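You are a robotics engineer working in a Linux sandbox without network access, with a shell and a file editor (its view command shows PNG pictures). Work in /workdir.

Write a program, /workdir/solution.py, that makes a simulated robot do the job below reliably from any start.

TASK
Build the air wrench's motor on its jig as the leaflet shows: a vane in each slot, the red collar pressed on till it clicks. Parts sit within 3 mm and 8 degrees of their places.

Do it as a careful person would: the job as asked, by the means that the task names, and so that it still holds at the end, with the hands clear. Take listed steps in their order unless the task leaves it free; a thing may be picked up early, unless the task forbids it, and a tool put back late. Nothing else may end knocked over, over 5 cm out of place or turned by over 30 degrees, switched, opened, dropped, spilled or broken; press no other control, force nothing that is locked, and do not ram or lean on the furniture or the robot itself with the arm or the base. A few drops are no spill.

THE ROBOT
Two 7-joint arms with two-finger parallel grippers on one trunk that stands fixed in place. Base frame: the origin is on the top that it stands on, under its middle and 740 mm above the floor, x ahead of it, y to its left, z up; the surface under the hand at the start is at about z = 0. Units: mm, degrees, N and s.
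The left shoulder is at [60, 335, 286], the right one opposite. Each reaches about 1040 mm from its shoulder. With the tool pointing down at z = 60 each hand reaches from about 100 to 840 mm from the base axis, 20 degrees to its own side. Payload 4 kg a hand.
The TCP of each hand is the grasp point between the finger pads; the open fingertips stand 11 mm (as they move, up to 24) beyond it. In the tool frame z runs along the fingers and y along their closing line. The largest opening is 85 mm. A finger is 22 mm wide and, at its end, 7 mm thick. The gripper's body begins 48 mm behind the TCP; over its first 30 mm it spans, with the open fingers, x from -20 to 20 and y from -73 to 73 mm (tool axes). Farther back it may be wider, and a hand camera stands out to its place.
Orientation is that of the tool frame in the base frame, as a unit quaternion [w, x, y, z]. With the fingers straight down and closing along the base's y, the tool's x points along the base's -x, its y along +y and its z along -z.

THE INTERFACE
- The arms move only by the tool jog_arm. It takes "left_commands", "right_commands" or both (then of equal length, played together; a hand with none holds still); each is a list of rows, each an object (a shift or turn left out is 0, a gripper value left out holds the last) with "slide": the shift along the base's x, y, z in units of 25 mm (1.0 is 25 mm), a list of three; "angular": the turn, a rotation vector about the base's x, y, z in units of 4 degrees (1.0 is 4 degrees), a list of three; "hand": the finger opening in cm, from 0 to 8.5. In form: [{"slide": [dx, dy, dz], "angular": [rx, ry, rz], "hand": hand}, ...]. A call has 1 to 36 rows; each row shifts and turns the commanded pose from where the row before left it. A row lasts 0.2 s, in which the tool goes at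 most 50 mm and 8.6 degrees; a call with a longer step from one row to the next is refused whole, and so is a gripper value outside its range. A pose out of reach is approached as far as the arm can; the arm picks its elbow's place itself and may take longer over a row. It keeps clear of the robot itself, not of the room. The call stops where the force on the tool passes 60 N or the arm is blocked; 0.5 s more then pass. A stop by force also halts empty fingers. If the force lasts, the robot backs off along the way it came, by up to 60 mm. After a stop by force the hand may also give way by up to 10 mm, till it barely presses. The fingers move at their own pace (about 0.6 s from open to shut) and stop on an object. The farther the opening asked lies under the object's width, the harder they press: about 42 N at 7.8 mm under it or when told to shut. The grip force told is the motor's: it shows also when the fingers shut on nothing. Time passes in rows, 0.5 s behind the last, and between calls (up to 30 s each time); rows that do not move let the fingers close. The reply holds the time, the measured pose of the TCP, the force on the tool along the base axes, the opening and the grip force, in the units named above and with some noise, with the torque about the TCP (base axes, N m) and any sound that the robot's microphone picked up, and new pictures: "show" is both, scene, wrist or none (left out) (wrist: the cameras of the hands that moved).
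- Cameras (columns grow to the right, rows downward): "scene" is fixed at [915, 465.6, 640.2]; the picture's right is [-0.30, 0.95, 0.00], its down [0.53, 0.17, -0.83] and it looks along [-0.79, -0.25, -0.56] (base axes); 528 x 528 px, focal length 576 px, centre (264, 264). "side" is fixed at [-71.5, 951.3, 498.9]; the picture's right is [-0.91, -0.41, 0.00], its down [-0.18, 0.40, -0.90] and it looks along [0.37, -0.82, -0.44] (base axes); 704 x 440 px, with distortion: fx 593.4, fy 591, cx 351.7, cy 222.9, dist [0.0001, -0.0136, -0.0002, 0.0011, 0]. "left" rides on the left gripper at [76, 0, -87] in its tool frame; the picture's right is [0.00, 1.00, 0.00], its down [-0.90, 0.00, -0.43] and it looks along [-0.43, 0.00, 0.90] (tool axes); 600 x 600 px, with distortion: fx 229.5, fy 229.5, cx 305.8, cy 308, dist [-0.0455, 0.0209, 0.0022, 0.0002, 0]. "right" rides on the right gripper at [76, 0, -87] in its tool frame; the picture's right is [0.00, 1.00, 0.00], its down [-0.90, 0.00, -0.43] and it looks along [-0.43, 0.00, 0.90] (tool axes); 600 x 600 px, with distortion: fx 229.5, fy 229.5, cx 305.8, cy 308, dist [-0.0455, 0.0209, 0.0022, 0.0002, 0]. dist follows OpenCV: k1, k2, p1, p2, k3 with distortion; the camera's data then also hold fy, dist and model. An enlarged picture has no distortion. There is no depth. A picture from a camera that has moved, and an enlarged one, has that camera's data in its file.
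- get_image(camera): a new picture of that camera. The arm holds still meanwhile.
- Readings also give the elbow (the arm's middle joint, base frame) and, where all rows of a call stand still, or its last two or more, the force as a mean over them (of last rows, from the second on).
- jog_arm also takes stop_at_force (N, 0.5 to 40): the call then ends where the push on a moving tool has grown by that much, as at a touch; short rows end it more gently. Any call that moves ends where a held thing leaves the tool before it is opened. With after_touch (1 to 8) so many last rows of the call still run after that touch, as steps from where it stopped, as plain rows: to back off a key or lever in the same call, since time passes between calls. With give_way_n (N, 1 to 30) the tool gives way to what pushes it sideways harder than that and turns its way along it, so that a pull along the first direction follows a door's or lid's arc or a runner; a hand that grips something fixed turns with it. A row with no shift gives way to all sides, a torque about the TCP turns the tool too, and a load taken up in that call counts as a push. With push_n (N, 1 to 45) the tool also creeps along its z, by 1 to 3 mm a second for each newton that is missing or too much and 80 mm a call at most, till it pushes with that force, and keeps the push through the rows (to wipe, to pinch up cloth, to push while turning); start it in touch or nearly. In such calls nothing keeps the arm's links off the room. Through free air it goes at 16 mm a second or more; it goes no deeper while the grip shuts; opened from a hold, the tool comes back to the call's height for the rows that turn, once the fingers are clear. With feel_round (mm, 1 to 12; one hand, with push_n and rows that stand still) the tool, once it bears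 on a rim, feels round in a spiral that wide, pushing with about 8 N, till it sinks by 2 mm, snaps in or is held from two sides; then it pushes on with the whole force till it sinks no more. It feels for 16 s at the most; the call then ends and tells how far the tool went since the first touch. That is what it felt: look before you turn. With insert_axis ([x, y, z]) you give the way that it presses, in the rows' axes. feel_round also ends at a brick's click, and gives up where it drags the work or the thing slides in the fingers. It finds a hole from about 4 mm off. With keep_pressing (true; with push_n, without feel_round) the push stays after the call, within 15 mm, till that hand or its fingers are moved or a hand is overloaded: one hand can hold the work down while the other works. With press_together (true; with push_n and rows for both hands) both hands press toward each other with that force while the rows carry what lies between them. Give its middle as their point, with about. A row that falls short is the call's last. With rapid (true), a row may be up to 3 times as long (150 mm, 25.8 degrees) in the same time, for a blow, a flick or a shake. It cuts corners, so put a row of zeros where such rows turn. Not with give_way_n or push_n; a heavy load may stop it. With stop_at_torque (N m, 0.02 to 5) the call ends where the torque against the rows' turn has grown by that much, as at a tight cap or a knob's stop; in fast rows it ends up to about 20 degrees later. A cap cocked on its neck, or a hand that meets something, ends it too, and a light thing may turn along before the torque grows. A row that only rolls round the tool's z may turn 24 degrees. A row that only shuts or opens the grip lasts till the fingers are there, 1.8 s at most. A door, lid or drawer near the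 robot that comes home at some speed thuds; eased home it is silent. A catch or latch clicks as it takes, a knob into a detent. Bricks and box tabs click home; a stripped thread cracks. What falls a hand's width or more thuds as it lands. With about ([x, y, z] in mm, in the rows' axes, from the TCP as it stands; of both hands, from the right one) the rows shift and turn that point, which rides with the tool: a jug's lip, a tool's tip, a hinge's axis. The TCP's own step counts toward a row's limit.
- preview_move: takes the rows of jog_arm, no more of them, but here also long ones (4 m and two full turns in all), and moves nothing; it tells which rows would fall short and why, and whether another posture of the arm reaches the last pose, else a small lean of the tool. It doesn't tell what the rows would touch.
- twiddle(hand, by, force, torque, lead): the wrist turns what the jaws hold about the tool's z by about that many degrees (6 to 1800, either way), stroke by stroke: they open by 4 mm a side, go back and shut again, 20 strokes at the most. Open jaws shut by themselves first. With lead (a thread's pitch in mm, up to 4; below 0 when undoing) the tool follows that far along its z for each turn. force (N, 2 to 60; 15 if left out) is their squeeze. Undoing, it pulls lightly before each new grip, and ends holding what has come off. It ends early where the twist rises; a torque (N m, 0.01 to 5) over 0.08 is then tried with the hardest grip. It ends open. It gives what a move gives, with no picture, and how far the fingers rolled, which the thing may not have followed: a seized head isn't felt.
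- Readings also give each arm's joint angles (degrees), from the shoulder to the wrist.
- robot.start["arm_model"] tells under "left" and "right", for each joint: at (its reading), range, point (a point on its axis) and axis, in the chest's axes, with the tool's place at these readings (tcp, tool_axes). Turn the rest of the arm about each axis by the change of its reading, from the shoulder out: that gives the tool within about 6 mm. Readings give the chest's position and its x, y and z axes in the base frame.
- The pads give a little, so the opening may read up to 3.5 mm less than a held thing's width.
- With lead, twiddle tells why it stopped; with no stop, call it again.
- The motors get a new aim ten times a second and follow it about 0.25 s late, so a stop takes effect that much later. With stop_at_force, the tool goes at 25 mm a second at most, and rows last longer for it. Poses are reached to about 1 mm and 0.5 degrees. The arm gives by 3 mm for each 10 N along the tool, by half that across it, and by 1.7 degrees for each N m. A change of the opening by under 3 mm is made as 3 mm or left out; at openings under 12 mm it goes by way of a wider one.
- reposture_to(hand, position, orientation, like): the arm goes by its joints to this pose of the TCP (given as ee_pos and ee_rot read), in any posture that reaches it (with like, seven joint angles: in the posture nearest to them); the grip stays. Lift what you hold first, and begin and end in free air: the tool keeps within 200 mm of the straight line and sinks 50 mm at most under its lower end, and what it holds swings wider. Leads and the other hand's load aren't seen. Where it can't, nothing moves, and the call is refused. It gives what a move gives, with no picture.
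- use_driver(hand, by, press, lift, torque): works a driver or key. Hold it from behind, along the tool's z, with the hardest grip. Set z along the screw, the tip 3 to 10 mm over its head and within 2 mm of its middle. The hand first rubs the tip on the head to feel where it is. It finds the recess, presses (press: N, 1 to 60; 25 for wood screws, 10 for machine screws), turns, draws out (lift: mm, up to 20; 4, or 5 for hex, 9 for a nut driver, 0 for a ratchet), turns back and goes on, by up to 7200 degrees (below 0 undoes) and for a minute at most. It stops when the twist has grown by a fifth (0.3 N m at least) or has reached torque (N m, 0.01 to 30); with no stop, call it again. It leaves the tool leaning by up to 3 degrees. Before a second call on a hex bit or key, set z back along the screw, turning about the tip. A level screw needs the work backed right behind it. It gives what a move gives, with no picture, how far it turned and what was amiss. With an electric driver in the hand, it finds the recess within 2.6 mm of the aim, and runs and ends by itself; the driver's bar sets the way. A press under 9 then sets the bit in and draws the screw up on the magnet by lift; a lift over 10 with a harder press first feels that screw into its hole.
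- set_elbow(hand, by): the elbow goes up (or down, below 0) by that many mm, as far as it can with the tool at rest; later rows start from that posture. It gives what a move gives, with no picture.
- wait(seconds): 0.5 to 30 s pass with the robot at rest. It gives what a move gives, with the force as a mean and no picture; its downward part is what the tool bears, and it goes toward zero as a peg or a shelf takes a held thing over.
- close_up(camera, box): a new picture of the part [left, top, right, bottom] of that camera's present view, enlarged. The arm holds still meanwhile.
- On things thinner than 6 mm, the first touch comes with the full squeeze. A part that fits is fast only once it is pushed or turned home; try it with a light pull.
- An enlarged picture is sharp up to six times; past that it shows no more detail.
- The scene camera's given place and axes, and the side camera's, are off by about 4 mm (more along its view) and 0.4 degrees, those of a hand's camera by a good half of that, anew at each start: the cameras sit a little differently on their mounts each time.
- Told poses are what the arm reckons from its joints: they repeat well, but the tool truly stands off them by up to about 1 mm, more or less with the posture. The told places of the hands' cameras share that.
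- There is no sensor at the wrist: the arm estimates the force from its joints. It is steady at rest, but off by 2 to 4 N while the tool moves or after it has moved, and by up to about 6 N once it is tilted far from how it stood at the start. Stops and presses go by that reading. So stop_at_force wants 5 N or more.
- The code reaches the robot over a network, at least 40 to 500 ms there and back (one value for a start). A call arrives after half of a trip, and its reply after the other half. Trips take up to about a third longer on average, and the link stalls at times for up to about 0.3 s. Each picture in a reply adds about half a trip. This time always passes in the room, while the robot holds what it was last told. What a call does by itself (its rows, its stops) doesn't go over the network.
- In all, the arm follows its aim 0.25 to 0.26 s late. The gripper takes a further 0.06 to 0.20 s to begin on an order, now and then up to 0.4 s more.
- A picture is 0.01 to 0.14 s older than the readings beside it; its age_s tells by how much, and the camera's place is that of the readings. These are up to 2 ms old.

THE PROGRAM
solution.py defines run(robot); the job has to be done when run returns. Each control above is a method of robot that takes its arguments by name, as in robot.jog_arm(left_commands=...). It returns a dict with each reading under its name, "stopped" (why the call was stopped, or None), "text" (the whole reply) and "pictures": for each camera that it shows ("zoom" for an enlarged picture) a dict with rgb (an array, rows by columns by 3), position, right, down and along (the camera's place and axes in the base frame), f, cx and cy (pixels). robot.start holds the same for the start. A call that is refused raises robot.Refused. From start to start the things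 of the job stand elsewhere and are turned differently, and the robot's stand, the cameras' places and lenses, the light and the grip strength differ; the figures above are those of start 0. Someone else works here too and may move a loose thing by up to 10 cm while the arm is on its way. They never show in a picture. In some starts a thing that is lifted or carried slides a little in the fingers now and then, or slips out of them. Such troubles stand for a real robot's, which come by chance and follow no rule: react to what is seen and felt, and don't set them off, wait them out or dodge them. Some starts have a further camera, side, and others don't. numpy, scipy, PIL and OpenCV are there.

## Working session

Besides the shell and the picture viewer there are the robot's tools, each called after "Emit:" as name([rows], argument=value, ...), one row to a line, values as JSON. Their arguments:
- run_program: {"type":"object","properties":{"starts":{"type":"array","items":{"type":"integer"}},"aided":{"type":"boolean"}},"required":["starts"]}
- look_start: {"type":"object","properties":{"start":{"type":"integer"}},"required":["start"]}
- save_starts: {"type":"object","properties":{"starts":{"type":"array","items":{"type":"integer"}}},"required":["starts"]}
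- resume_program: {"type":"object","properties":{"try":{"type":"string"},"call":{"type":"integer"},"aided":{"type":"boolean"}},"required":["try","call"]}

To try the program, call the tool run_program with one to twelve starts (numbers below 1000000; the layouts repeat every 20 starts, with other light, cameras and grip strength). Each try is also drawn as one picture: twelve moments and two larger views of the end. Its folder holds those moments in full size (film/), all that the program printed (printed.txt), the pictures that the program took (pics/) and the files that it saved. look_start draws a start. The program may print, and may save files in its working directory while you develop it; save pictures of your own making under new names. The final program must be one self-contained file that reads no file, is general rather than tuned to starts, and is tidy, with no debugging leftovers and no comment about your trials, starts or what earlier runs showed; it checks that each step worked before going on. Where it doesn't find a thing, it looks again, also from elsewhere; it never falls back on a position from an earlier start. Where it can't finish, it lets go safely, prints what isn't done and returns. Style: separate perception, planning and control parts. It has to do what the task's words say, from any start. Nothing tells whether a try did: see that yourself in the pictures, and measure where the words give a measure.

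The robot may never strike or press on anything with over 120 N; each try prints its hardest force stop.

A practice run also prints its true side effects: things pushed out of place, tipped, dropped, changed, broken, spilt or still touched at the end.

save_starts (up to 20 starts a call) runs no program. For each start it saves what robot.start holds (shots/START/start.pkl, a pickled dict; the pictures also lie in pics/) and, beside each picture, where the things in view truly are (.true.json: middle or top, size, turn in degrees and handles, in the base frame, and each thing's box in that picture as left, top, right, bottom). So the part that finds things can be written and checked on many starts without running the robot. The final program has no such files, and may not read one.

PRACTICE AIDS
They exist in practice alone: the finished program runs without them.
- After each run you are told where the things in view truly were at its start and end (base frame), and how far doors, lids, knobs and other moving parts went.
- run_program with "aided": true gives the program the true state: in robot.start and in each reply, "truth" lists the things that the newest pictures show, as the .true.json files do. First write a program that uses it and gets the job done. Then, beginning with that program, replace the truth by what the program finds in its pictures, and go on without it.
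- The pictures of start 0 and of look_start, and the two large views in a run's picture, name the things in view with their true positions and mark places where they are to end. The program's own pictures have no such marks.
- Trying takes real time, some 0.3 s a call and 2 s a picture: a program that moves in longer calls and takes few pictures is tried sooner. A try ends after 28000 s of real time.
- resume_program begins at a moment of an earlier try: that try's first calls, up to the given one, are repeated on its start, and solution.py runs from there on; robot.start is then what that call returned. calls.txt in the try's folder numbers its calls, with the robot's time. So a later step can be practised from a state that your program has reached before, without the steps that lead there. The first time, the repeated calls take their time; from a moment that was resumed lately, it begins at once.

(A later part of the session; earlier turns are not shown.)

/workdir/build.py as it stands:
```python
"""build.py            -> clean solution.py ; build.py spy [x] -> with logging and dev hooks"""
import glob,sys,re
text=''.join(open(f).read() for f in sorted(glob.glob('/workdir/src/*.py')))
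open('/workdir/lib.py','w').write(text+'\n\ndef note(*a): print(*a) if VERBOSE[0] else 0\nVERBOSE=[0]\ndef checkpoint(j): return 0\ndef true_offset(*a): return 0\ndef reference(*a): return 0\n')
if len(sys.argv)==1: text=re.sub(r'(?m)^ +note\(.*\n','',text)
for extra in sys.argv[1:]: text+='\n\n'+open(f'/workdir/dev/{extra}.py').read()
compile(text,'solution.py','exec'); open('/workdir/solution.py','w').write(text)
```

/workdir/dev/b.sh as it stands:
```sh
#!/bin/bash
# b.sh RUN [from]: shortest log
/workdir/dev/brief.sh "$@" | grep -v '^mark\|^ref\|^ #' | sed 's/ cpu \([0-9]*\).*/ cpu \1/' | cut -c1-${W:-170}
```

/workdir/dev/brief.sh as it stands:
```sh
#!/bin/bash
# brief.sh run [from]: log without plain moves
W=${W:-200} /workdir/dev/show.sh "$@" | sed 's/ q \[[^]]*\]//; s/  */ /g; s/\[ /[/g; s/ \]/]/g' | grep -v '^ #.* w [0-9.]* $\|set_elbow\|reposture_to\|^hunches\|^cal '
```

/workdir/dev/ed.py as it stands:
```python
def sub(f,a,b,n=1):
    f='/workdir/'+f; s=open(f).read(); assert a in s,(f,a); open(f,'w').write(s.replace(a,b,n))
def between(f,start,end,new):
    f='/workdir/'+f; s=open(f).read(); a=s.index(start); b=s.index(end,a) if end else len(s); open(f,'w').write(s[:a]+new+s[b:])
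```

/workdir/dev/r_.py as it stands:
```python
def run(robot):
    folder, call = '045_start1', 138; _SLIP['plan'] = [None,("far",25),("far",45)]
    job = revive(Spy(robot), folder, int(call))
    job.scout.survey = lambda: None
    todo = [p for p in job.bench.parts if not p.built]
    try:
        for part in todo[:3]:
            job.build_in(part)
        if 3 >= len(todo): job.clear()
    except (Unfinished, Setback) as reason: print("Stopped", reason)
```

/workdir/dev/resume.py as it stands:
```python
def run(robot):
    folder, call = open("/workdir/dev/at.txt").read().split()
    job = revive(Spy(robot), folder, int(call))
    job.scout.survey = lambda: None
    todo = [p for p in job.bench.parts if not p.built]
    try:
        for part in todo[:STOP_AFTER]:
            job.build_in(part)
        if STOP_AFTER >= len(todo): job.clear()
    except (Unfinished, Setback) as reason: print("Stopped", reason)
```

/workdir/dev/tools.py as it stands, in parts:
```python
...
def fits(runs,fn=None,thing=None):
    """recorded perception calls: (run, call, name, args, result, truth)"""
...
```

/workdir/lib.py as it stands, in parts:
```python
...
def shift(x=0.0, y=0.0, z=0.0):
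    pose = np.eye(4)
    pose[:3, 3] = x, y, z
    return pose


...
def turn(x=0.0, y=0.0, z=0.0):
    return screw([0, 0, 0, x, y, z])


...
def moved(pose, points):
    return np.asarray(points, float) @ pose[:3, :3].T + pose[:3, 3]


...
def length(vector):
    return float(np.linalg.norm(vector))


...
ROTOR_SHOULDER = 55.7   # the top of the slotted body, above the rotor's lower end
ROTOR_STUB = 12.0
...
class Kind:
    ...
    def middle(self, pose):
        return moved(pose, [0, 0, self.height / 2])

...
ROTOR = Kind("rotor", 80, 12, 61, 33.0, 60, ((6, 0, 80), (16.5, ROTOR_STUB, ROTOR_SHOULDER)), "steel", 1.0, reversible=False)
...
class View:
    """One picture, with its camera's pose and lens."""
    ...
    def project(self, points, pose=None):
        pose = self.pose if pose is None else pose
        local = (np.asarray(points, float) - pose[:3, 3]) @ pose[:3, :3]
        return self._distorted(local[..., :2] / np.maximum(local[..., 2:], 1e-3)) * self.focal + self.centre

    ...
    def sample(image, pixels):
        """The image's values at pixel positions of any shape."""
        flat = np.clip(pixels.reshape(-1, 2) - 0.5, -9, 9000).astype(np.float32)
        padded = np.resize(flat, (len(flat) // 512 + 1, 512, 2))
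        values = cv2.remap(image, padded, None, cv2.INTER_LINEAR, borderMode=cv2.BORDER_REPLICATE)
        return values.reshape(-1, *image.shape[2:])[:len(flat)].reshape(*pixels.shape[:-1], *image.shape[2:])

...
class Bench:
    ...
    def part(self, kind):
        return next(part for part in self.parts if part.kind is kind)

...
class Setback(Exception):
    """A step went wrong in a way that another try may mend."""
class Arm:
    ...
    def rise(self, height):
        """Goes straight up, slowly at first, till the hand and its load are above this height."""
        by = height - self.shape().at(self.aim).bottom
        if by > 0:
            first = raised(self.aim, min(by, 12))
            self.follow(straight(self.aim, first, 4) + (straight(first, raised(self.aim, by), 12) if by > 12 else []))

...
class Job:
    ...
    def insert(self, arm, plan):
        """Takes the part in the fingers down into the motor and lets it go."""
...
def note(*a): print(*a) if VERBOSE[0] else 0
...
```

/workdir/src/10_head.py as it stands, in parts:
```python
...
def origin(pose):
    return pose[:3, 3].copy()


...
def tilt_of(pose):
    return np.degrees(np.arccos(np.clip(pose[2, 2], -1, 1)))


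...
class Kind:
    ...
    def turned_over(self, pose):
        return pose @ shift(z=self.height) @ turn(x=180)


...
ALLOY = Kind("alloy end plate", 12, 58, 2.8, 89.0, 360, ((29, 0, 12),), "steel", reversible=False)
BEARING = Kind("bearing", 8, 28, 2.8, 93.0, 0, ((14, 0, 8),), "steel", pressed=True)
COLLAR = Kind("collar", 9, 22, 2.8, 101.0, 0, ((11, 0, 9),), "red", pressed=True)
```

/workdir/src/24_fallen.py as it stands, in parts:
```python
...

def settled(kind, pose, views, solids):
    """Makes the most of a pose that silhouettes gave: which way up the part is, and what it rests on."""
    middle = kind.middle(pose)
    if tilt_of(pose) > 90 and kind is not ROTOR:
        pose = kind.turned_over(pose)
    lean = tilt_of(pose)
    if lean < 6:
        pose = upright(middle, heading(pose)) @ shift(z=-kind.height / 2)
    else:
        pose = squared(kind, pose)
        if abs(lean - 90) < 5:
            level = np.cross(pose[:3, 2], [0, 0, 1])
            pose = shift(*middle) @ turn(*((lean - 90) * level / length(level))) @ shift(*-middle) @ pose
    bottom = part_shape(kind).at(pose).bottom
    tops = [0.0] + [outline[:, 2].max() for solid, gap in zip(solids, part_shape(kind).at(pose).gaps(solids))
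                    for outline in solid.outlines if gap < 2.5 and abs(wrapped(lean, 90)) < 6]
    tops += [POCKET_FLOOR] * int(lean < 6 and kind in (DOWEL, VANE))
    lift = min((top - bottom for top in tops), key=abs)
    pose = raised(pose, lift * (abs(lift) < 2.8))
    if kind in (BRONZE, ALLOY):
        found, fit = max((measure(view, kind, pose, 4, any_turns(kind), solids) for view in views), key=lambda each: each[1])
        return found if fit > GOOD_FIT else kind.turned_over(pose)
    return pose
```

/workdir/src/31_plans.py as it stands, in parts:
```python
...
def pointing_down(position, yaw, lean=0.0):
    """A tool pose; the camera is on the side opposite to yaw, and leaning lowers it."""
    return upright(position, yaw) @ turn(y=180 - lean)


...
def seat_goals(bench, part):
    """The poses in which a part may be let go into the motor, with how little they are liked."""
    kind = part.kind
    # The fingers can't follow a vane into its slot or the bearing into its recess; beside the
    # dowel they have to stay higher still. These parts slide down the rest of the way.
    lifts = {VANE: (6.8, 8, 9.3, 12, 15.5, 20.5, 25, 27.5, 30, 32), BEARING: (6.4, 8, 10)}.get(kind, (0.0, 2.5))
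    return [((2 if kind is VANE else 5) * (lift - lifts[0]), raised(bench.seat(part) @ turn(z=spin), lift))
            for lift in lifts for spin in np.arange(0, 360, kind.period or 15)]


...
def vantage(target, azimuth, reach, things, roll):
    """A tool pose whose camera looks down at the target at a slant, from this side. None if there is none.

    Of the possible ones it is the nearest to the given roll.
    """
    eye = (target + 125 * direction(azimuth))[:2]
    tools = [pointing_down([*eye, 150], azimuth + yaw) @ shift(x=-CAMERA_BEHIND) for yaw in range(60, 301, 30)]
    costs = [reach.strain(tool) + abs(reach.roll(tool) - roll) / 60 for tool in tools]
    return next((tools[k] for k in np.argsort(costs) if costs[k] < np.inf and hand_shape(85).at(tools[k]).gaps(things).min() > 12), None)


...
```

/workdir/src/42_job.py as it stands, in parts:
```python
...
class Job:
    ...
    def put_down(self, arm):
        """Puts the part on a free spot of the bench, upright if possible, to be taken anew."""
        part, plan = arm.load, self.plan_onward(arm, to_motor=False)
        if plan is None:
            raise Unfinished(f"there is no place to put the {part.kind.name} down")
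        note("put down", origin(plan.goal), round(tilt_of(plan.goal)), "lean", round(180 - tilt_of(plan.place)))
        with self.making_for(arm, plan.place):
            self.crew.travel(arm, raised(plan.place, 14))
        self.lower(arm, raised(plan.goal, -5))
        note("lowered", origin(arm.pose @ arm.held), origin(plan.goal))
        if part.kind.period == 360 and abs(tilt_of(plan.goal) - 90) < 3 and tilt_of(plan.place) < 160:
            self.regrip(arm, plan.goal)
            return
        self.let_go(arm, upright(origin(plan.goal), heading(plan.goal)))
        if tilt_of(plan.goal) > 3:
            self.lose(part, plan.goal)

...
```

View /workdir/v/a.png

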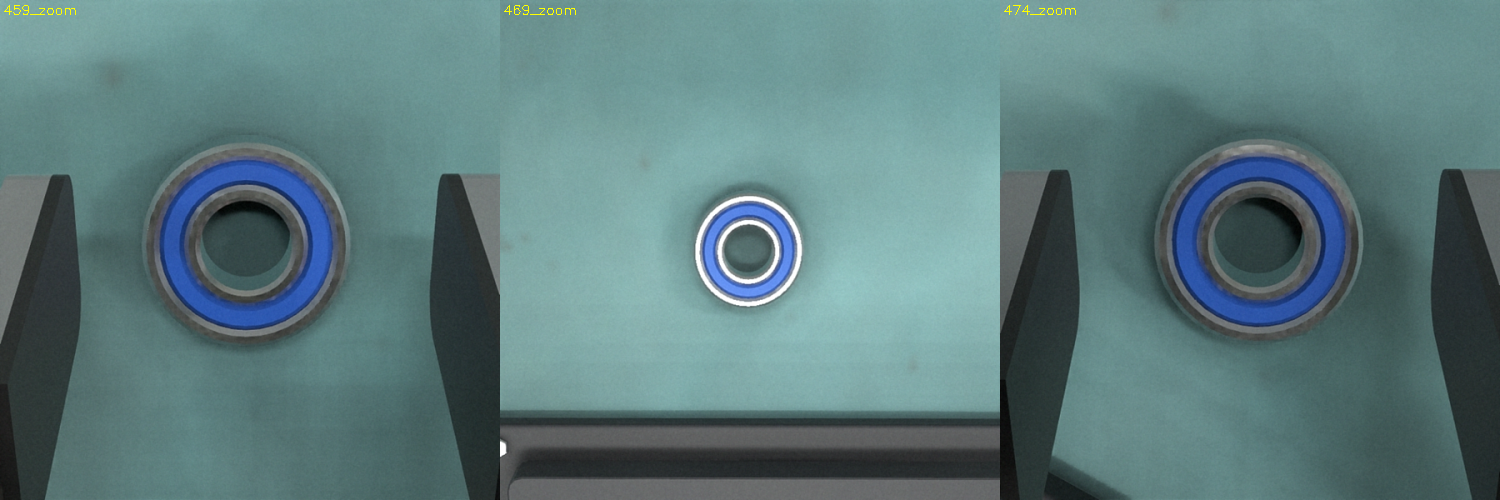

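```bash
cd /workdir && cat > dev/spline_test.py <<'E'
import sys; sys.path.insert(0,'/workdir/dev')
from tools import *
spots=np.array(list(product(range(-4,5),range(-4,5),range(73,79))),float)
for run,n,name,args,res,tr in fits('0','find_fallen','rotor'):
    if res[1]<.3: continue
    try: views=[e.view for e in args[0]]
    except Exception as e: continue
    pose=res[0]; other=pose@shift(z=ROTOR_STUB+ROTOR_SHOULDER)@turn(x=180)
    t=[t for t in tr if t['name']=='slotted rotor']
    print(run,n,'fit %.2f'%res[1],[np.round([View.sample(v.tones,v.project(moved(p,spots))).std(axis=0).sum() for v in views],2).tolist() for p in (pose,other)],t and [round(length(t[0]['centre']-ROTOR.middle(p)),1) for p in (pose,other)],t and t[0]['tilt'])
E
sed -i "s/fits('0',/fits(sys.argv[1],/" dev/spline_test.py; for r in 03[4-9] 04 05; do python3 dev/spline_test.py $r; done 2>&1 | tail -30
```

```text
036_start18 519 fit 0.59 [[0.5299999713897705, 0.4000000059604645, 0.5199999809265137], [0.1599999964237213, 0.6600000262260437, 0.07000000029802322]] [3.5, 9.1] 90
036_start18 546 fit 0.53 [[0.5899999737739563, 0.3499999940395355, 0.6600000262260437], [0.05000000074505806, 0.18000000715255737, 0.09000000357627869]] [3.3, 9.6] 90
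037_start18 85 fit 0.62 [[0.5, 0.10999999940395355], [0.5699999928474426, 0.3199999928474426]] [12.1, 8.8] 90
037_start18 206 fit 0.53 [[0.6899999976158142, 0.550000011920929, 0.5199999809265137], [0.019999999552965164, 0.07000000029802322, 0.10999999940395355]] [1.2, 11.5] 90
037_start18 230 fit 0.46 [[0.5299999713897705, 0.5600000023841858, 0.5699999928474426], [0.07000000029802322, 0.07000000029802322, 0.15000000596046448]] [3.3, 9.1] 90
056_start18 85 fit 0.65 [[0.5099999904632568, 0.550000011920929], [0.4399999976158142, 0.15000000596046448]] [1.0, 13.0] 90
056_start18 220 fit 0.43 [[0.029999999329447746, 0.15000000596046448, 0.11999999731779099], [0.5799999833106995, 0.3100000023841858, 0.6299999952316284]] [9.2, 3.4] 90
056_start18 307 fit 0.34 [[0.75, 0.5699999928474426, 0.14000000059604645], [0.03999999910593033, 0.009999999776482582, 0.0]] [41.1, 53.3] 180
056_start18 382 fit 0.34 [[0.5, 0.4699999988079071, 0.28999999165534973], [0.05999999865889549, 0.029999999329447746, 0.0]] [42.6, 54.8] 180
056_start18 457 fit 0.41 [[0.8600000143051147, 0.47999998927116394, 0.47999998927116394], [0.03999999910593033, 0.44999998807907104, 0.0]] [41.7, 53.8] 180
056_start18 482 fit 0.34 [[0.009999999776482582, 0.6600000262260437, 0.0], [0.49000000953674316, 0.5, 0.14000000059604645]] [50.7, 39.4] 180
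056_start18 505 fit 0.38 [[0.7900000214576721, 0.7599999904632568, 0.7699999809265137], [0.05000000074505806, 0.30000001192092896, 0.14000000059604645]] [2.3, 13.4] 90
```

```bash
cd /workdir && python3 - <<'E'
import sys; sys.path.insert(0,'dev')
from ed import *
sub('src/10_head.py','Kind("bearing", 8, 28, 2.8,','Kind("bearing", 8, 28, 1.7,')
sub('src/10_head.py','Kind("collar", 9, 22, 2.8,','Kind("collar", 9, 22, 2.0,')
sub('src/31_plans.py','BEARING: (6.4, 8, 10)','BEARING: (7.5, 9, 11)')
sub('src/24_fallen.py','''def settled(kind, pose, views, solids):
    """Makes the most of a pose that silhouettes gave: which way up the part is, and what it rests on."""
    middle = kind.middle(pose)
    if tilt_of(pose) > 90 and kind is not ROTOR:
        pose = kind.turned_over(pose)
    lean = tilt_of(pose)
''','''END_FOR_END = shift(z=ROTOR_STUB + ROTOR_SHOULDER) @ turn(x=180)    # swaps the rotor's ends and leaves its body in place


def stripes(views, rotor):
    """How much contrast all the views show where a rotor in this pose has its splines."""
    splines = moved(rotor, list(product(range(-4, 5), range(-4, 5), range(73, 79))))
    return min(View.sample(view.tones, view.project(splines)).std(axis=0).sum() for view in views)


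def settled(kind, pose, views, solids):
    """Makes the most of a pose that silhouettes gave: which way up the part is, and what it rests on."""
    if kind is ROTOR:
        pose = max(pose, pose @ END_FOR_END, key=lambda each: stripes(views, each))
    elif tilt_of(pose) > 90:
        pose = kind.turned_over(pose)
    middle, lean = kind.middle(pose), tilt_of(pose)
''')
sub('src/42_job.py','''        note("lowered", origin(arm.pose @ arm.held), origin(plan.goal))
        if part.kind.period''','''        note("lowered", origin(arm.pose @ arm.held), origin(plan.goal))
        if part.kind is ROTOR and part.fallen and tilt_of(plan.goal) < 3 and (arm.pose @ arm.held)[2, 3] > 7:
            arm.held = arm.held @ END_FOR_END
            arm.rise(20)
            raise Setback("its long end is down")
        if part.kind.period''')
E
grep -n "def moved" -A4 src/10_head.py; python3 build.py spy; python3 dev/fallen_test.py '056_start18' rotor 85 220 505; python3 dev/fallen_test.py '03[67]_start18' rotor; cat slips.sh res.sh; cat dev/slip.py
```

```text
51:def moved(pose, points):
52-    return np.asarray(points, float) @ pose[:3, :3].T + pose[:3, 3]
53-
54-
55-def origin(pose):
start18 85 rotor fit 0.65 (was 0.65) - raw tilt 90 tilt 90.0 dir 1 | true ([0.7, 0.1, -0.5], 90, 88.0) 4.9s
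start18 220 rotor fit 0.43 (was 0.43) - raw tilt 90 tilt 90.0 dir -63 | true ([-0.5, 3.3, -0.5], 90, 30.0) 6.6s
start18 505 rotor fit 0.38 (was 0.38) - raw tilt 94 tilt 90.0 dir -157 | true ([-0.0, -2.0, -0.5], 90, -73.0) 6.4s
start18 170 rotor fit -0.05 (was -0.04) - raw tilt 97 tilt 97.0 dir -73 | true ([-84.7, 953.5, -2.3], 90, 88.0) 6.7s
start18 219 rotor fit -0.03 (was -0.01) - raw tilt 95 tilt 90.0 dir -176 | true ([339.4, 946.1, -0.5], 90, 88.0) 6.9s
start18 246 rotor fit -0.08 (was -0.09) - raw tilt 88 tilt 90.0 dir -12 | true ([-162.1, 938.9, -0.5], 90, 88.0) 6.6s
start18 266 rotor fit 0.12 (was 0.12) - raw tilt 50 tilt 49.8 dir -75 | true ([-196.9, 809.3, -14.7], 90, 88.0) 7.4s
start18 301 rotor fit -0.03 (was -0.04) - raw tilt 93 tilt 90.0 dir 90 | true ([551.4, 540.4, -10.5], 90, 88.0) 6.4s
start18 328 rotor fit -0.04 (was -0.04) - raw tilt 92 tilt 90.0 dir 64 | true ([566.2, 542.1, -0.5], 90, 88.0) 6.8s
start18 359 rotor fit -0.03 (was -0.04) - raw tilt 94 tilt 90.0 dir 40 | true ([559.7, 551.6, -0.5], 90, 88.0) 6.7s
start18 390 rotor fit -0.03 (was -0.04) - raw tilt 93 tilt 90.0 dir 87 | true ([548.2, 534.6, -9.4], 90, 88.0) 7.1s
start18 413 rotor fit -0.03 (was -0.05) - raw tilt 88 tilt 90.0 dir -4 | true ([585.4, 171.4, -0.5], 90, 88.0) 4.4s
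start18 428 rotor fit 0.15 (was 0.22) - raw tilt 43 tilt 43.2 dir -94 | true ([-192.9, 803.9, -17.3], 90, 88.0) 4.7s
start18 437 rotor fit -0.06 (was -0.06) - raw tilt 91 tilt 90.0 dir 170 | true ([256.9, 960.5, -0.5], 90, 88.0) 7.0s
start18 451 rotor fit 0.28 (was 0.04) - raw tilt 134 tilt 133.7 dir -13 | true ([-182.0, 379.5, -16.0], 90, 88.0) 6.7s
start18 519 rotor fit 0.52 (was 0.59) - raw tilt 95 tilt 90.0 dir 1 | true ([-0.7, 1.7, -0.5], 90, 88.0) 6.7s
start18 546 rotor fit 0.46 (was 0.53) - raw tilt 90 tilt 90.0 dir -60 | true ([-0.2, 1.1, -0.5], 90, 30.0) 6.2s
start18 85 rotor fit 0.65 (was 0.62) - raw tilt 94 tilt 90.0 dir 3 | true ([0.0, 1.0, -0.5], 90, 88.0) 4.2s
start18 206 rotor fit 0.48 (was 0.53) - raw tilt 91 tilt 90.0 dir -90 | true ([-0.9, 0.5, -0.5], 90, -1.0) 6.7s
start18 230 rotor fit 0.44 (was 0.46) - raw tilt 93 tilt 90.0 dir -96 | true ([-0.8, -0.1, -0.5], 90, 173.0) 6.3s
#!/bin/bash
# slips.sh RUN CALL nparts 'plan'   (one injected slip per part, practice only)
cd /workdir; sed -e "s/folder, call = .*/folder, call = '$1', $2; _SLIP['plan'] = $4/" -e "s/STOP_AFTER/${3:-99}/g" dev/resume.py > dev/r_.py; python3 build.py spy slip r_
#!/bin/bash
# res.sh RUN CALL [parts]
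cd /workdir; sed -e "s/folder, call = .*/folder, call = '$1', $2/" -e "s/STOP_AFTER/${3:-99}/g" dev/resume.py > dev/r_.py; python3 build.py spy r_


_SLIP = dict(left=None, plan=[], had=[])
_plain_jog, _plain_take = Arm.jog, Job.take
def _take(self, part):
    arm = _plain_take(self, part)
    _SLIP["job"] = self
    _SLIP["left"] = _SLIP["plan"].pop(0) if _SLIP["plan"] and part not in _SLIP["had"] else None
    _SLIP["had"].append(part)
    return arm
def _jog(self, poses, opening=None, **options):
    """practice only: lets go when the load's path has come within so many mm of the end of its way"""
    if self.load is not None and _SLIP["left"] is not None:
        seat = _SLIP["job"].bench.seat(self.load)
        where, amount = _SLIP["left"]
        for k, pose in enumerate(poses):
            p = origin(pose @ self.held); off = length((p - origin(seat))[:2])
            if (where == "far" and off < amount) or (where == "over" and off < 3 and p[2] < amount) or (where == "up" and p[2] > amount):
                _SLIP["left"] = None
                load, self.load = self.load, None
                _plain_jog(self, poses[:k + 1], opening, **options)
                _plain_jog(self, [self.aim], self.opening + 4); _plain_jog(self, [self.aim], 0)
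                self.load = load
                self.robot.get_image(camera="scene"); a = self.robot.last_truth; self.robot.get_image(camera=self.side)
                jig = _SLIP["job"].bench.jig
                seen = {tuple(t["centre"]): t for t in a + self.robot.last_truth if load.kind.name.split()[0] in t["name"]}
                note("== INJECTED", load.kind.name, where, amount, "from", moved(inverse(jig), p).round(), "->", [(moved(inverse(jig), c).round().astype(int).tolist(), t["tilt"]) for c, t in seen.items() if not (abs(c[2] - 30) < 1.5 and t["tilt"] < 5)])
                raise Setback("it slipped out of the fingers")
    return _plain_jog(self, poses, opening, **options)
Arm.jog, Job.take = _jog, _take
```

```bash
cd /workdir; ./slips.sh 050_start1 357 3 '[("far",70),("far",45),("far",45)]'
```

```text
(no output)
```

Emit:
resume_program(try="050_start1", call=357, aided=true)

```text
start 1: the program ran to its end; ended at 872 s after 207 calls; force stops 0; side effects: none; picture: runs/057_start1/film.png
truly, at the start (base frame, mm): long dowel middle [365.0, 310.0, 54.0], turned -90.0 degrees; bronze end plate middle [158.0, 142.0, 8.0], turned 23.0 degrees; slotted rotor middle [206.0, 450.0, 40.0], turned -36.0 degrees; motor cylinder middle [424.0, 164.0, 24.0], turned -157.0 degrees; fibre vane middle [250.0, 40.0, 30.0], turned -90.0 degrees; fibre vane middle [250.0, 10.0, 30.0], turned -90.0 degrees; fibre vane middle [250.0, -20.0, 30.0], turned -90.0 degrees; fibre vane middle [250.0, -50.0, 30.0], turned -90.0 degrees; fibre vane middle [250.0, -80.0, 30.0], turned -90.0 degrees; fibre vane middle [250.0, -110.0, 30.0], turned -90.0 degrees; alloy end plate middle [290.0, -256.0, 6.0], turned 174.0 degrees; rotor bearing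 middle [369.0, -10.0, 4.0], turned 85.0 degrees; snap collar middle [97.0, -42.0, 5.0], turned 149.0 degrees; leaflet middle [591.0, 134.0, 133.0], turned -86.0 degrees
truly, at the end (base frame, mm): long dowel middle [318.0, 160.0, 60.0], turned -120.0 degrees; bronze end plate middle [295.0, 160.0, 38.0], turned -88.0 degrees; slotted rotor middle [295.0, 160.0, 73.0], turned -90.0 degrees; motor cylinder middle [295.0, 160.0, 66.0], turned -88.0 degrees; alloy end plate middle [295.0, 160.0, 95.0], turned -89.0 degrees; rotor bearing middle [295.0, 160.0, 97.0], turned 151.0 degrees; snap collar middle [295.0, 160.0, 106.0], turned -143.0 degrees
alloy end plate: it slipped out of the fingers
bearing: it slipped out of the fingers
collar: it isn't where it was
collar: it slipped out of the fingers
```

```bash
cd /workdir && grep INJECTED runs/057_start1/log.txt; dev/b.sh 057_start1 | grep -v '^suspects\|^hold\|^hunch' | cut -c1-150; ./slips.sh 050_start1 357 3 '[("far",22),("far",16),("far",10)]'
```

```text
== INJECTED alloy end plate far 70 from [ 50. -36. 128.] -> [([137, -3, 6], 0)]
== INJECTED bearing far 45 from [ -6. -44. 128.] -> [([51, -150, 4], 0)]
== INJECTED collar far 45 from [ 15. -33. 129.] -> [([69, -157, 5], 0)]
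== alloy end plate 0.0 @357 cpu 1
plan left 6.5 lean 0 0 width 58 72.0 goal [294.89 160.21 89.] 0
confirm [290.57 -256.5 0.] -96.14 was [290.1 -255.58 0.] -96.1 fit 0.98 colours 0.34
== INJECTED alloy end plate far 70 from [50. -36. 128.] -> [([137,-3,6],0)]
SETBACK it slipped out of the fingers
== alloy end plate 0.0 @379 cpu 3
inspect alloy end plate [436.35 159.9 0.] -> [432.61 158.3 6.] axis [0. 0. 1.] fit 1.0 true ([-0.6,-0.3,0.0],0)
plan left 6.3 lean 0 0 width 58 72.0 goal [294.89 160.21 89.] 0
confirm [432.97 158.08 0.] -152.97 was [432.61 158.3 0.] -152.79 fit 0.94 colours 0.68
lowered [295.29 159.97 89.16] [295.34 159.56 89.]
seat [0.52 -0.44 0.17] [0.11 0.26 -0.08] fit 1.0 colours 0.62
== bearing 0.0 @421 cpu 14
plan left 3.8 lean 0 0 width 28 42.0 goal [294.89 160.21 100.5] 0
confirm [369.14 -10.21 0.] 0.0 was [368.55 -8.73 0.] 0.0 fit 1.0 colours 1.0
== INJECTED bearing far 45 from [-6. -44. 128.] -> [([51,-150,4],0)]
SETBACK it slipped out of the fingers
== bearing 0.0 @437 cpu 15
inspect bearing [347.44 7.86 -0.] -> [346.47 10.06 4.] axis [0. 0. 1.] fit 1.0 true ([-0.5,-0.1,0.0],0)
plan left 3.8 lean 0 0 width 28 42.0 goal [294.89 160.21 100.5] 0
confirm [346.72 9.91 0.] 0.0 was [346.47 10.06 0.] 0.0 fit 1.0 colours 1.0
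lowered [295.56 159.52 107.48] [295.33 159.47 100.5]
touch 15.02
pressed -0.18 False
seat [0.16 0.05 0.] [0. 0. 0.] fit 0.99 colours 0.88
== collar 0.0 @490 cpu 26
plan left 21.8 lean 30 30 width 22 36.0 goal [294.89 160.21 101.] 0
confirm [102.93 -48.12 0.] 0.0 was [97.16 -41.98 0.] 0.0 fit 0.03 colours 0.0
SETBACK it isn't where it was
== collar 0.0 @495 cpu 27
recognise collar 0.8 [41.76 -104.7 0.] [40.3 -104.97 0.] 0 fit 1.0 colours 1.0
plan left 19.6 lean 20 20 width 22 36.0 goal [294.89 160.21 101.] 0
confirm [40.15 -105.22 0.] 0.0 was [40.3 -104.97 0.] 0.0 fit 0.98 colours 1.0
== INJECTED collar far 45 from [15. -33. 129.] -> [([69,-157,5],0)]
SETBACK it slipped out of the fingers
== collar 0.0 @517 cpu 28
inspect collar [364.4 0.14 0.] -> [364.45 2.96 4.5] axis [0. 0. 1.] fit 1.0 true ([-0.5,0.0,0.5],0)
plan left 6.3 lean 0 0 width 22 36.0 goal [294.89 160.21 101.] 0
confirm [364.72 2.83 0.] 0.0 was [364.45 2.96 0.] 0.0 fit 0.95 colours 1.0
lowered [295.47 159.61 102.31] [295.24 159.85 101.]
touch 1.72
pressed 0.02 True
seat [0.45 -0.26 0.] [0. 0. 0.] fit 0.94 colours 0.98
```

Emit:
resume_program(try="050_start1", call=357, aided=true)

```text
start 1: the program ran to its end; ended at 911 s after 199 calls; force stops 0; side effects: vm front on the floor; picture: runs/058_start1/film.png
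truly, at the start (base frame, mm): long dowel middle [365.0, 310.0, 54.0], turned -90.0 degrees; bronze end plate middle [158.0, 142.0, 8.0], turned 23.0 degrees; slotted rotor middle [206.0, 450.0, 40.0], turned -36.0 degrees; motor cylinder middle [424.0, 164.0, 24.0], turned -157.0 degrees; fibre vane middle [250.0, 40.0, 30.0], turned -90.0 degrees; fibre vane middle [250.0, 10.0, 30.0], turned -90.0 degrees; fibre vane middle [250.0, -20.0, 30.0], turned -90.0 degrees; fibre vane middle [250.0, -50.0, 30.0], turned -90.0 degrees; fibre vane middle [250.0, -80.0, 30.0], turned -90.0 degrees; fibre vane middle [250.0, -110.0, 30.0], turned -90.0 degrees; alloy end plate middle [290.0, -256.0, 6.0], turned 174.0 degrees; rotor bearing middle [369.0, -10.0, 4.0], turned 85.0 degrees; snap collar middle [97.0, -42.0, 5.0], turned 149.0 degrees; leaflet middle [591.0, 134.0, 133.0], turned -86.0 degrees
truly, at the end (base frame, mm): long dowel middle [319.0, 160.0, 60.0], turned -120.0 degrees; bronze end plate middle [295.0, 160.0, 38.0], turned -88.0 degrees; slotted rotor middle [296.0, 160.0, 73.0], turned -90.0 degrees; motor cylinder middle [296.0, 160.0, 66.0], turned -87.0 degrees; alloy end plate middle [775.0, -1391.0, -734.0], turned -110.0 degrees; rotor bearing middle [369.0, -10.0, 4.0], turned 85.0 degrees; snap collar middle [97.0, -42.0, 5.0], turned 149.0 degrees
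alloy end plate: it slipped out of the fingers
alloy end plate: it isn't in the motor
the left arm has no way there
the left arm has no way there
the left arm has no way there
Stopped can't find the alloy end plate
```

```bash
cd /workdir && grep INJECTED runs/058_start1/log.txt;  dev/b.sh 058_start1 | grep -v '^suspects\|^hold\|^hunch' | cut -c1-150 | head -12; ./slips.sh 050_start1 357 3 '[("far",6),("far",16),("far",10)]'
```

```text
== INJECTED alloy end plate far 22 from [  0.   3. 122.] -> [([-350, 91, 29], 91), ([-483, 99, -327], 90)]
== alloy end plate 0.0 @357 cpu 1
plan left 6.5 lean 0 0 width 58 72.0 goal [294.89 160.21 89.] 0
confirm [290.43 -256.34 0.] -96.39 was [290.1 -255.58 0.] -96.1 fit 0.97 colours 0.43
== INJECTED alloy end plate far 22 from [0. 3. 122.] -> [([-350,91,29],91),([-483,99,-327],90)]
SETBACK it slipped out of the fingers
== alloy end plate 0.0 @385 cpu 2
seat [0.12 -1.73 -1.75] [2.33 3.86 5.18] fit 0.29 colours 0.0
seat [2. -2.01 -1.78] [-7.11 -0.15 1.66] fit 0.34 colours 0.01
seat [2.91 -0.44 -0.24] [7.66 -6.53 -1.91] fit 0.46 colours 0.01
seat [-1.79 2.22 1.89] [13.52 -2. 3.04] fit 0.46 colours 0.0
SETBACK it isn't in the motor
== alloy end plate 0.0 @395 cpu 4
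```

Emit:
resume_program(try="050_start1", call=357, aided=true)

```text
start 1: the program ran to its end; ended at 1044 s after 266 calls; force stops 0; side effects: none; picture: runs/059_start1/film.png
truly, at the start (base frame, mm): long dowel middle [365.0, 310.0, 54.0], turned -90.0 degrees; bronze end plate middle [158.0, 142.0, 8.0], turned 23.0 degrees; slotted rotor middle [206.0, 450.0, 40.0], turned -36.0 degrees; motor cylinder middle [424.0, 164.0, 24.0], turned -157.0 degrees; fibre vane middle [250.0, 40.0, 30.0], turned -90.0 degrees; fibre vane middle [250.0, 10.0, 30.0], turned -90.0 degrees; fibre vane middle [250.0, -20.0, 30.0], turned -90.0 degrees; fibre vane middle [250.0, -50.0, 30.0], turned -90.0 degrees; fibre vane middle [250.0, -80.0, 30.0], turned -90.0 degrees; fibre vane middle [250.0, -110.0, 30.0], turned -90.0 degrees; alloy end plate middle [290.0, -256.0, 6.0], turned 174.0 degrees; rotor bearing middle [369.0, -10.0, 4.0], turned 85.0 degrees; snap collar middle [97.0, -42.0, 5.0], turned 149.0 degrees; leaflet middle [591.0, 134.0, 133.0], turned -86.0 degrees
truly, at the end (base frame, mm): bronze end plate middle [294.0, 160.0, 38.0], turned -89.0 degrees; slotted rotor middle [294.0, 160.0, 73.0], turned -92.0 degrees; motor cylinder middle [294.0, 160.0, 66.0], turned -89.0 degrees; alloy end plate middle [322.0, 160.0, 99.0], turned -178.0 degrees; rotor bearing middle [369.0, -10.0, 4.0], turned 85.0 degrees; snap collar middle [97.0, -42.0, 5.0], turned 149.0 degrees
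alloy end plate: it slipped out of the fingers
alloy end plate: it isn't in the motor
the left arm has no way there
the left arm has no way there
the left arm has no way there
Stopped can't find the alloy end plate
```

```bash
cd /workdir && grep INJECTED runs/059_start1/log.txt;  dev/b.sh 059_start1 | grep -v '^hold\|^hunch\|^recog\|^suspects \[\]' | cut -c1-170 | head -40; ls runs/059_start1/pics | head -30 | tr '\n' ' '; python3 dev/fallen_test.py 059_start1 alloy
```

```text
== INJECTED alloy end plate far 6 from [  1.   3. 121.] -> [([27, 0, 99], 44)]
== alloy end plate 0.0 @357 cpu 1
plan left 6.5 lean 0 0 width 58 72.0 goal [294.89 160.21 89.] 0
confirm [290.49 -256.52 0.] -96.25 was [290.1 -255.58 0.] -96.1 fit 0.94 colours 0.45
== INJECTED alloy end plate far 6 from [1. 3. 121.] -> [([27,0,99],44)]
SETBACK it slipped out of the fingers
== alloy end plate 0.0 @385 cpu 2
seat [-0.63 3.38 1.85] [4.33 0.85 1.29] fit 0.28 colours 0.01
seat [2.72 2.36 -0.19] [9.13 -5.38 0.89] fit 0.31 colours 0.01
seat [1.59 0.99 -1.08] [11.98 -7.35 -2.38] fit 0.31 colours 0.01
seat [2.62 0.22 0.67] [12.52 -8.99 3.36] fit 0.37 colours 0.05
SETBACK it isn't in the motor
== alloy end plate 0.0 @396 cpu 4
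suspects [('alloy',[310.0,154.0,89.0]),('alloy',[345.0,170.0,0.0])]
inspect alloy end plate [309.95 154.38 89.12] -> [316.68 162.02 92.75] axis [-0.31 0.66 -0.69] fit 0.14 true ([5.3,-2.0,6.3],44)
inspect alloy end plate [345.39 170.21 0.] -> [320.7 157.89 84.34] axis [-0.27 0.55 -0.79] fit -0.02 true ([1.3,2.1,14.7],44)
suspects [('alloy',[311.0,154.0,89.0]),('alloy',[345.0,171.0,0.0])]
suspects [('alloy',[271.0,246.0,0.0])]
inspect alloy end plate [271.01 246.2 0.] -> [283.23 183.65 6.] axis [-0. 0. -1.] fit -0.02 true ([38.8,-23.7,93.0],44)
suspects [('alloy',[309.0,148.0,73.0])]
suspects [('alloy',[399.0,235.0,-0.0])]
inspect alloy end plate [398.53 235.08 -0.] -> [363.63 298.44 29.61] axis [0.03 0.98 -0.22] fit -0.06 true ([-41.6,-138.4,69.4],44)
suspects [('alloy',[363.0,147.0,0.0])]
inspect alloy end plate [363.14 146.97 0.] -> [318.95 166.5 82.54] axis [0.56 0.82 -0.1] fit 0.15 true ([3.1,-6.5,16.5],44)
suspects [('alloy',[289.0,-502.0,0.0])]
suspects [('alloy',[46.0,821.0,-0.0])]
inspect alloy end plate [46.01 820.61 -0.] -> [34.2 859.64 9.4] axis [-0.08 0.09 -0.99] fit -0.03 true ([287.8,-699.6,89.6],44)
suspects [('alloy',[311.0,157.0,89.0]),('alloy',[345.0,171.0,0.0])]
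inspect alloy end plate [311.15 156.92 89.08] -> [316.77 162.85 91.32] axis [-0.33 0.63 -0.71] fit 0.12 true ([5.2,-2.8,7.7],44)
inspect alloy end plate [345.26 170.77 0.] -> [331. 162.59 77.36] axis [-0.5 -0.19 -0.84] fit -0.0 true ([-9.0,-2.6,21.6],44)
suspects [('alloy',[309.0,155.0,89.0]),('alloy',[345.0,172.0,0.0])]
suspects [('alloy',[309.0,154.0,89.0]),('alloy',[345.0,171.0,-0.0])]
suspects [('alloy',[314.0,176.0,78.0])]
inspect alloy end plate [314.05 176.49 78.01] -> [321.68 159.93 98.55] axis [0.7 0.01 0.72] fit 0.2 true ([0.3,0.1,0.5],44)
suspects [('alloy',[-106.0,-75.0,-0.0])]
403_zoom.json 403_zoom.png 415_zoom.json 415_zoom.png 422_zoom.json 422_zoom.png 424_zoom.json 424_zoom.png 425_zoom.json 425_zoom.png 426_zoom.json 426_zoom.png 430_scene.json 430_scene.png 431_left.json 431_left.png 433_zoom.json 433_zoom.png 437_zoom.json 437_zoom.png 440_zoom.json 440_zoom.png 443_zoom.json 443_zoom.png 447_left.json 447_left.png 450_zoom.json 450_zoom.png 453_zoom.json 453_zoom.png start1 409 alloy fit 0.14 (was 0.14) - raw tilt 46 tilt 133.5 dir 115 | true ([5.3, -2.0, 6.3], 44, -178.0) 8.3s
start1 418 alloy fit -0.02 (was -0.02) - raw tilt 142 tilt 142.2 dir 116 | true ([1.3, 2.1, 14.7], 44, -178.0) 7.0s
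start1 433 alloy fit -0.02 (was -0.02) - raw tilt 1 tilt 180.0 dir 137 | true ([38.8, -23.7, 93.0], 44, -178.0) 7.1s
start1 449 alloy fit -0.06 (was -0.06) - raw tilt 77 tilt 102.7 dir 88 | true ([-41.6, -138.4, 69.4], 44, -178.0) 7.2s
start1 462 alloy fit 0.15 (was 0.15) - raw tilt 84 tilt 95.6 dir 56 | true ([3.1, -6.5, 16.5], 44, -178.0) 7.6s
start1 501 alloy fit -0.03 (was -0.03) - raw tilt 173 tilt 173.2 dir 133 | true ([287.8, -699.6, 89.6], 44, -178.0) 6.9s
start1 513 alloy fit 0.12 (was 0.12) - raw tilt 45 tilt 135.0 dir 118 | true ([5.2, -2.8, 7.7], 44, -178.0) 8.0s
start1 522 alloy fit -0.00 (was -0.00) - raw tilt 148 tilt 147.5 dir -159 | true ([-9.0, -2.6, 21.6], 44, -178.0) 6.7s
start1 546 alloy fit 0.20 (was 0.20) - raw tilt 44 tilt 44.2 dir 1 | true ([0.3, 0.1, 0.5], 44, -178.0) 7.7s
```

View /workdir/v/a.png

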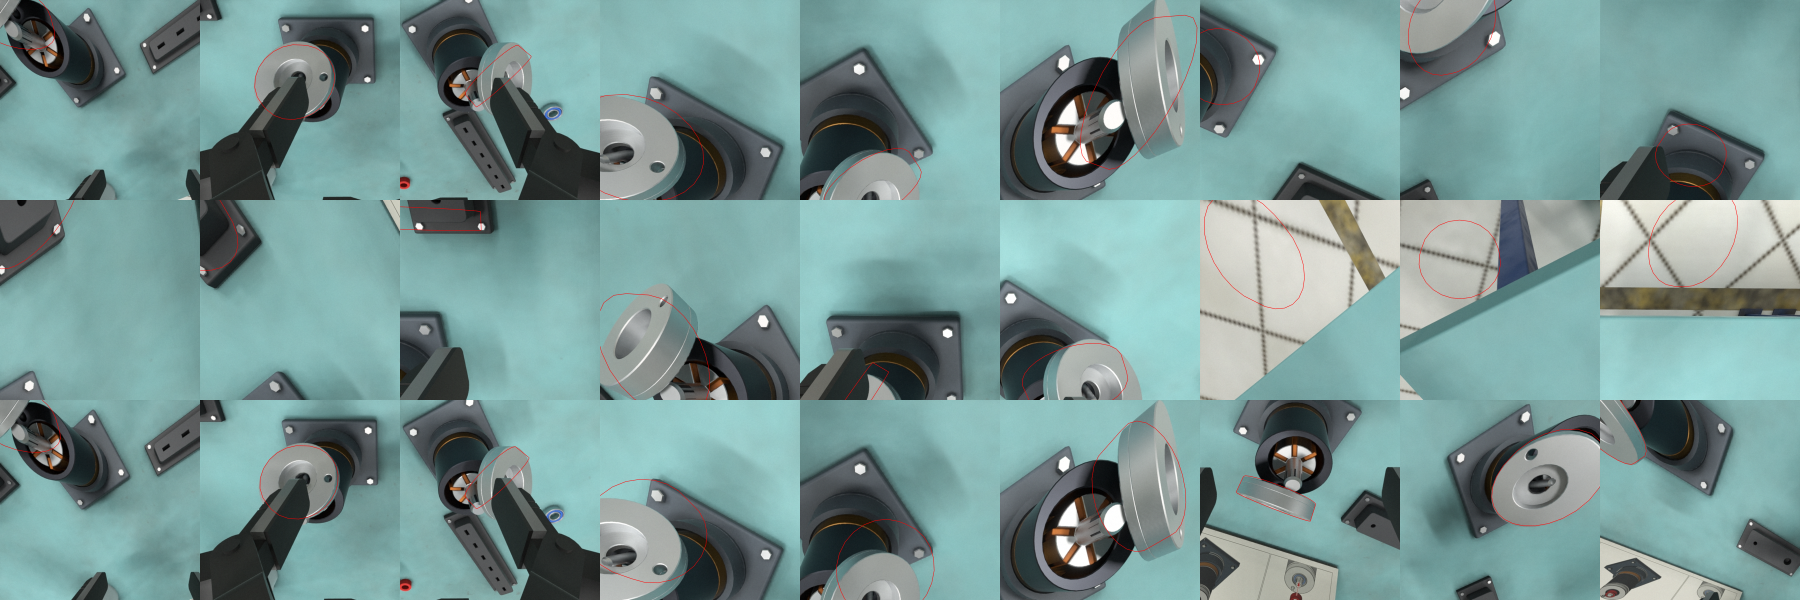

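```bash
cd /workdir && python3 - <<'E'
import sys; sys.path.insert(0,'dev')
from ed import *
sub('src/31_plans.py','pointing_down([*eye, 150], azimuth + yaw)','pointing_down([*eye, target[2] + 150], azimuth + yaw)')
E
sed -n '/def scenery/,/^    def /p;/def motor/,/^    def /p' src/30_room.py; cat dev/resume.py; ./slips.sh 059_start1 396 3 '[None,("far",16),("far",10)]'
```

```text
    def motor(self, without=None):
        """The shapes of the parts that are built in and stick out."""
        return [part_shape(part.kind).at(self.seat(part)) for part in self.parts
                if part.built and part is not without and part.kind is not VANE]

    def surroundings(self):
    def scenery(self):
        """All the known shapes, each with the colour that it shows; small things come with a seam around them."""
        seen = [(shape.at(self.fixtures[name] @ shift(z=0.5)), "steel") for name, shape in BOLT_SHAPES.items() if name in self.fixtures]
        seen += [(shape, "dull") for shape in self.holders()]
        seen += [(post(5.5, 0, JIG_RIM + 0.5).at(self.jig @ shift(x=PIN_OFFSET)), "any")]
        seen += [(part_shape(part.kind, 1.5 * (part.kind is VANE)).at(part.pose), part.kind.colour)
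                 for part in self.parts if part.pose is not None]
        return seen + [(shape, "any") for shape in self.surroundings()]
def run(robot):
    folder, call = open("/workdir/dev/at.txt").read().split()
    job = revive(Spy(robot), folder, int(call))
    job.scout.survey = lambda: None
    todo = [p for p in job.bench.parts if not p.built]
    try:
        for part in todo[:STOP_AFTER]:
            job.build_in(part)
        if STOP_AFTER >= len(todo): job.clear()
    except (Unfinished, Setback) as reason: print("Stopped", reason)
```

Emit:
resume_program(try="059_start1", call=396, aided=true)

```text
start 1: the program ran to its end; ended at 1409 s after 401 calls; force stops 0; side effects: none; picture: runs/060_start1/film.png
truly, at the start (base frame, mm): long dowel middle [365.0, 310.0, 54.0], turned -90.0 degrees; bronze end plate middle [158.0, 142.0, 8.0], turned 23.0 degrees; slotted rotor middle [206.0, 450.0, 40.0], turned -36.0 degrees; motor cylinder middle [424.0, 164.0, 24.0], turned -157.0 degrees; fibre vane middle [250.0, 40.0, 30.0], turned -90.0 degrees; fibre vane middle [250.0, 10.0, 30.0], turned -90.0 degrees; fibre vane middle [250.0, -20.0, 30.0], turned -90.0 degrees; fibre vane middle [250.0, -50.0, 30.0], turned -90.0 degrees; fibre vane middle [250.0, -80.0, 30.0], turned -90.0 degrees; fibre vane middle [250.0, -110.0, 30.0], turned -90.0 degrees; alloy end plate middle [290.0, -256.0, 6.0], turned 174.0 degrees; rotor bearing middle [369.0, -10.0, 4.0], turned 85.0 degrees; snap collar middle [97.0, -42.0, 5.0], turned 149.0 degrees; leaflet middle [591.0, 134.0, 133.0], turned -86.0 degrees
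truly, at the end (base frame, mm): bronze end plate middle [294.0, 160.0, 38.0], turned -89.0 degrees; motor cylinder middle [294.0, 160.0, 66.0], turned -89.0 degrees; alloy end plate middle [295.0, 160.0, 95.0], turned -90.0 degrees; rotor bearing middle [287.0, 163.0, 112.0], turned 102.0 degrees; snap collar middle [97.0, -42.0, 5.0], turned 149.0 degrees
alloy end plate: the fingers didn't close on it
bearing: it slipped out of the fingers
the right arm has no way there
Stopped can't find the bearing
```

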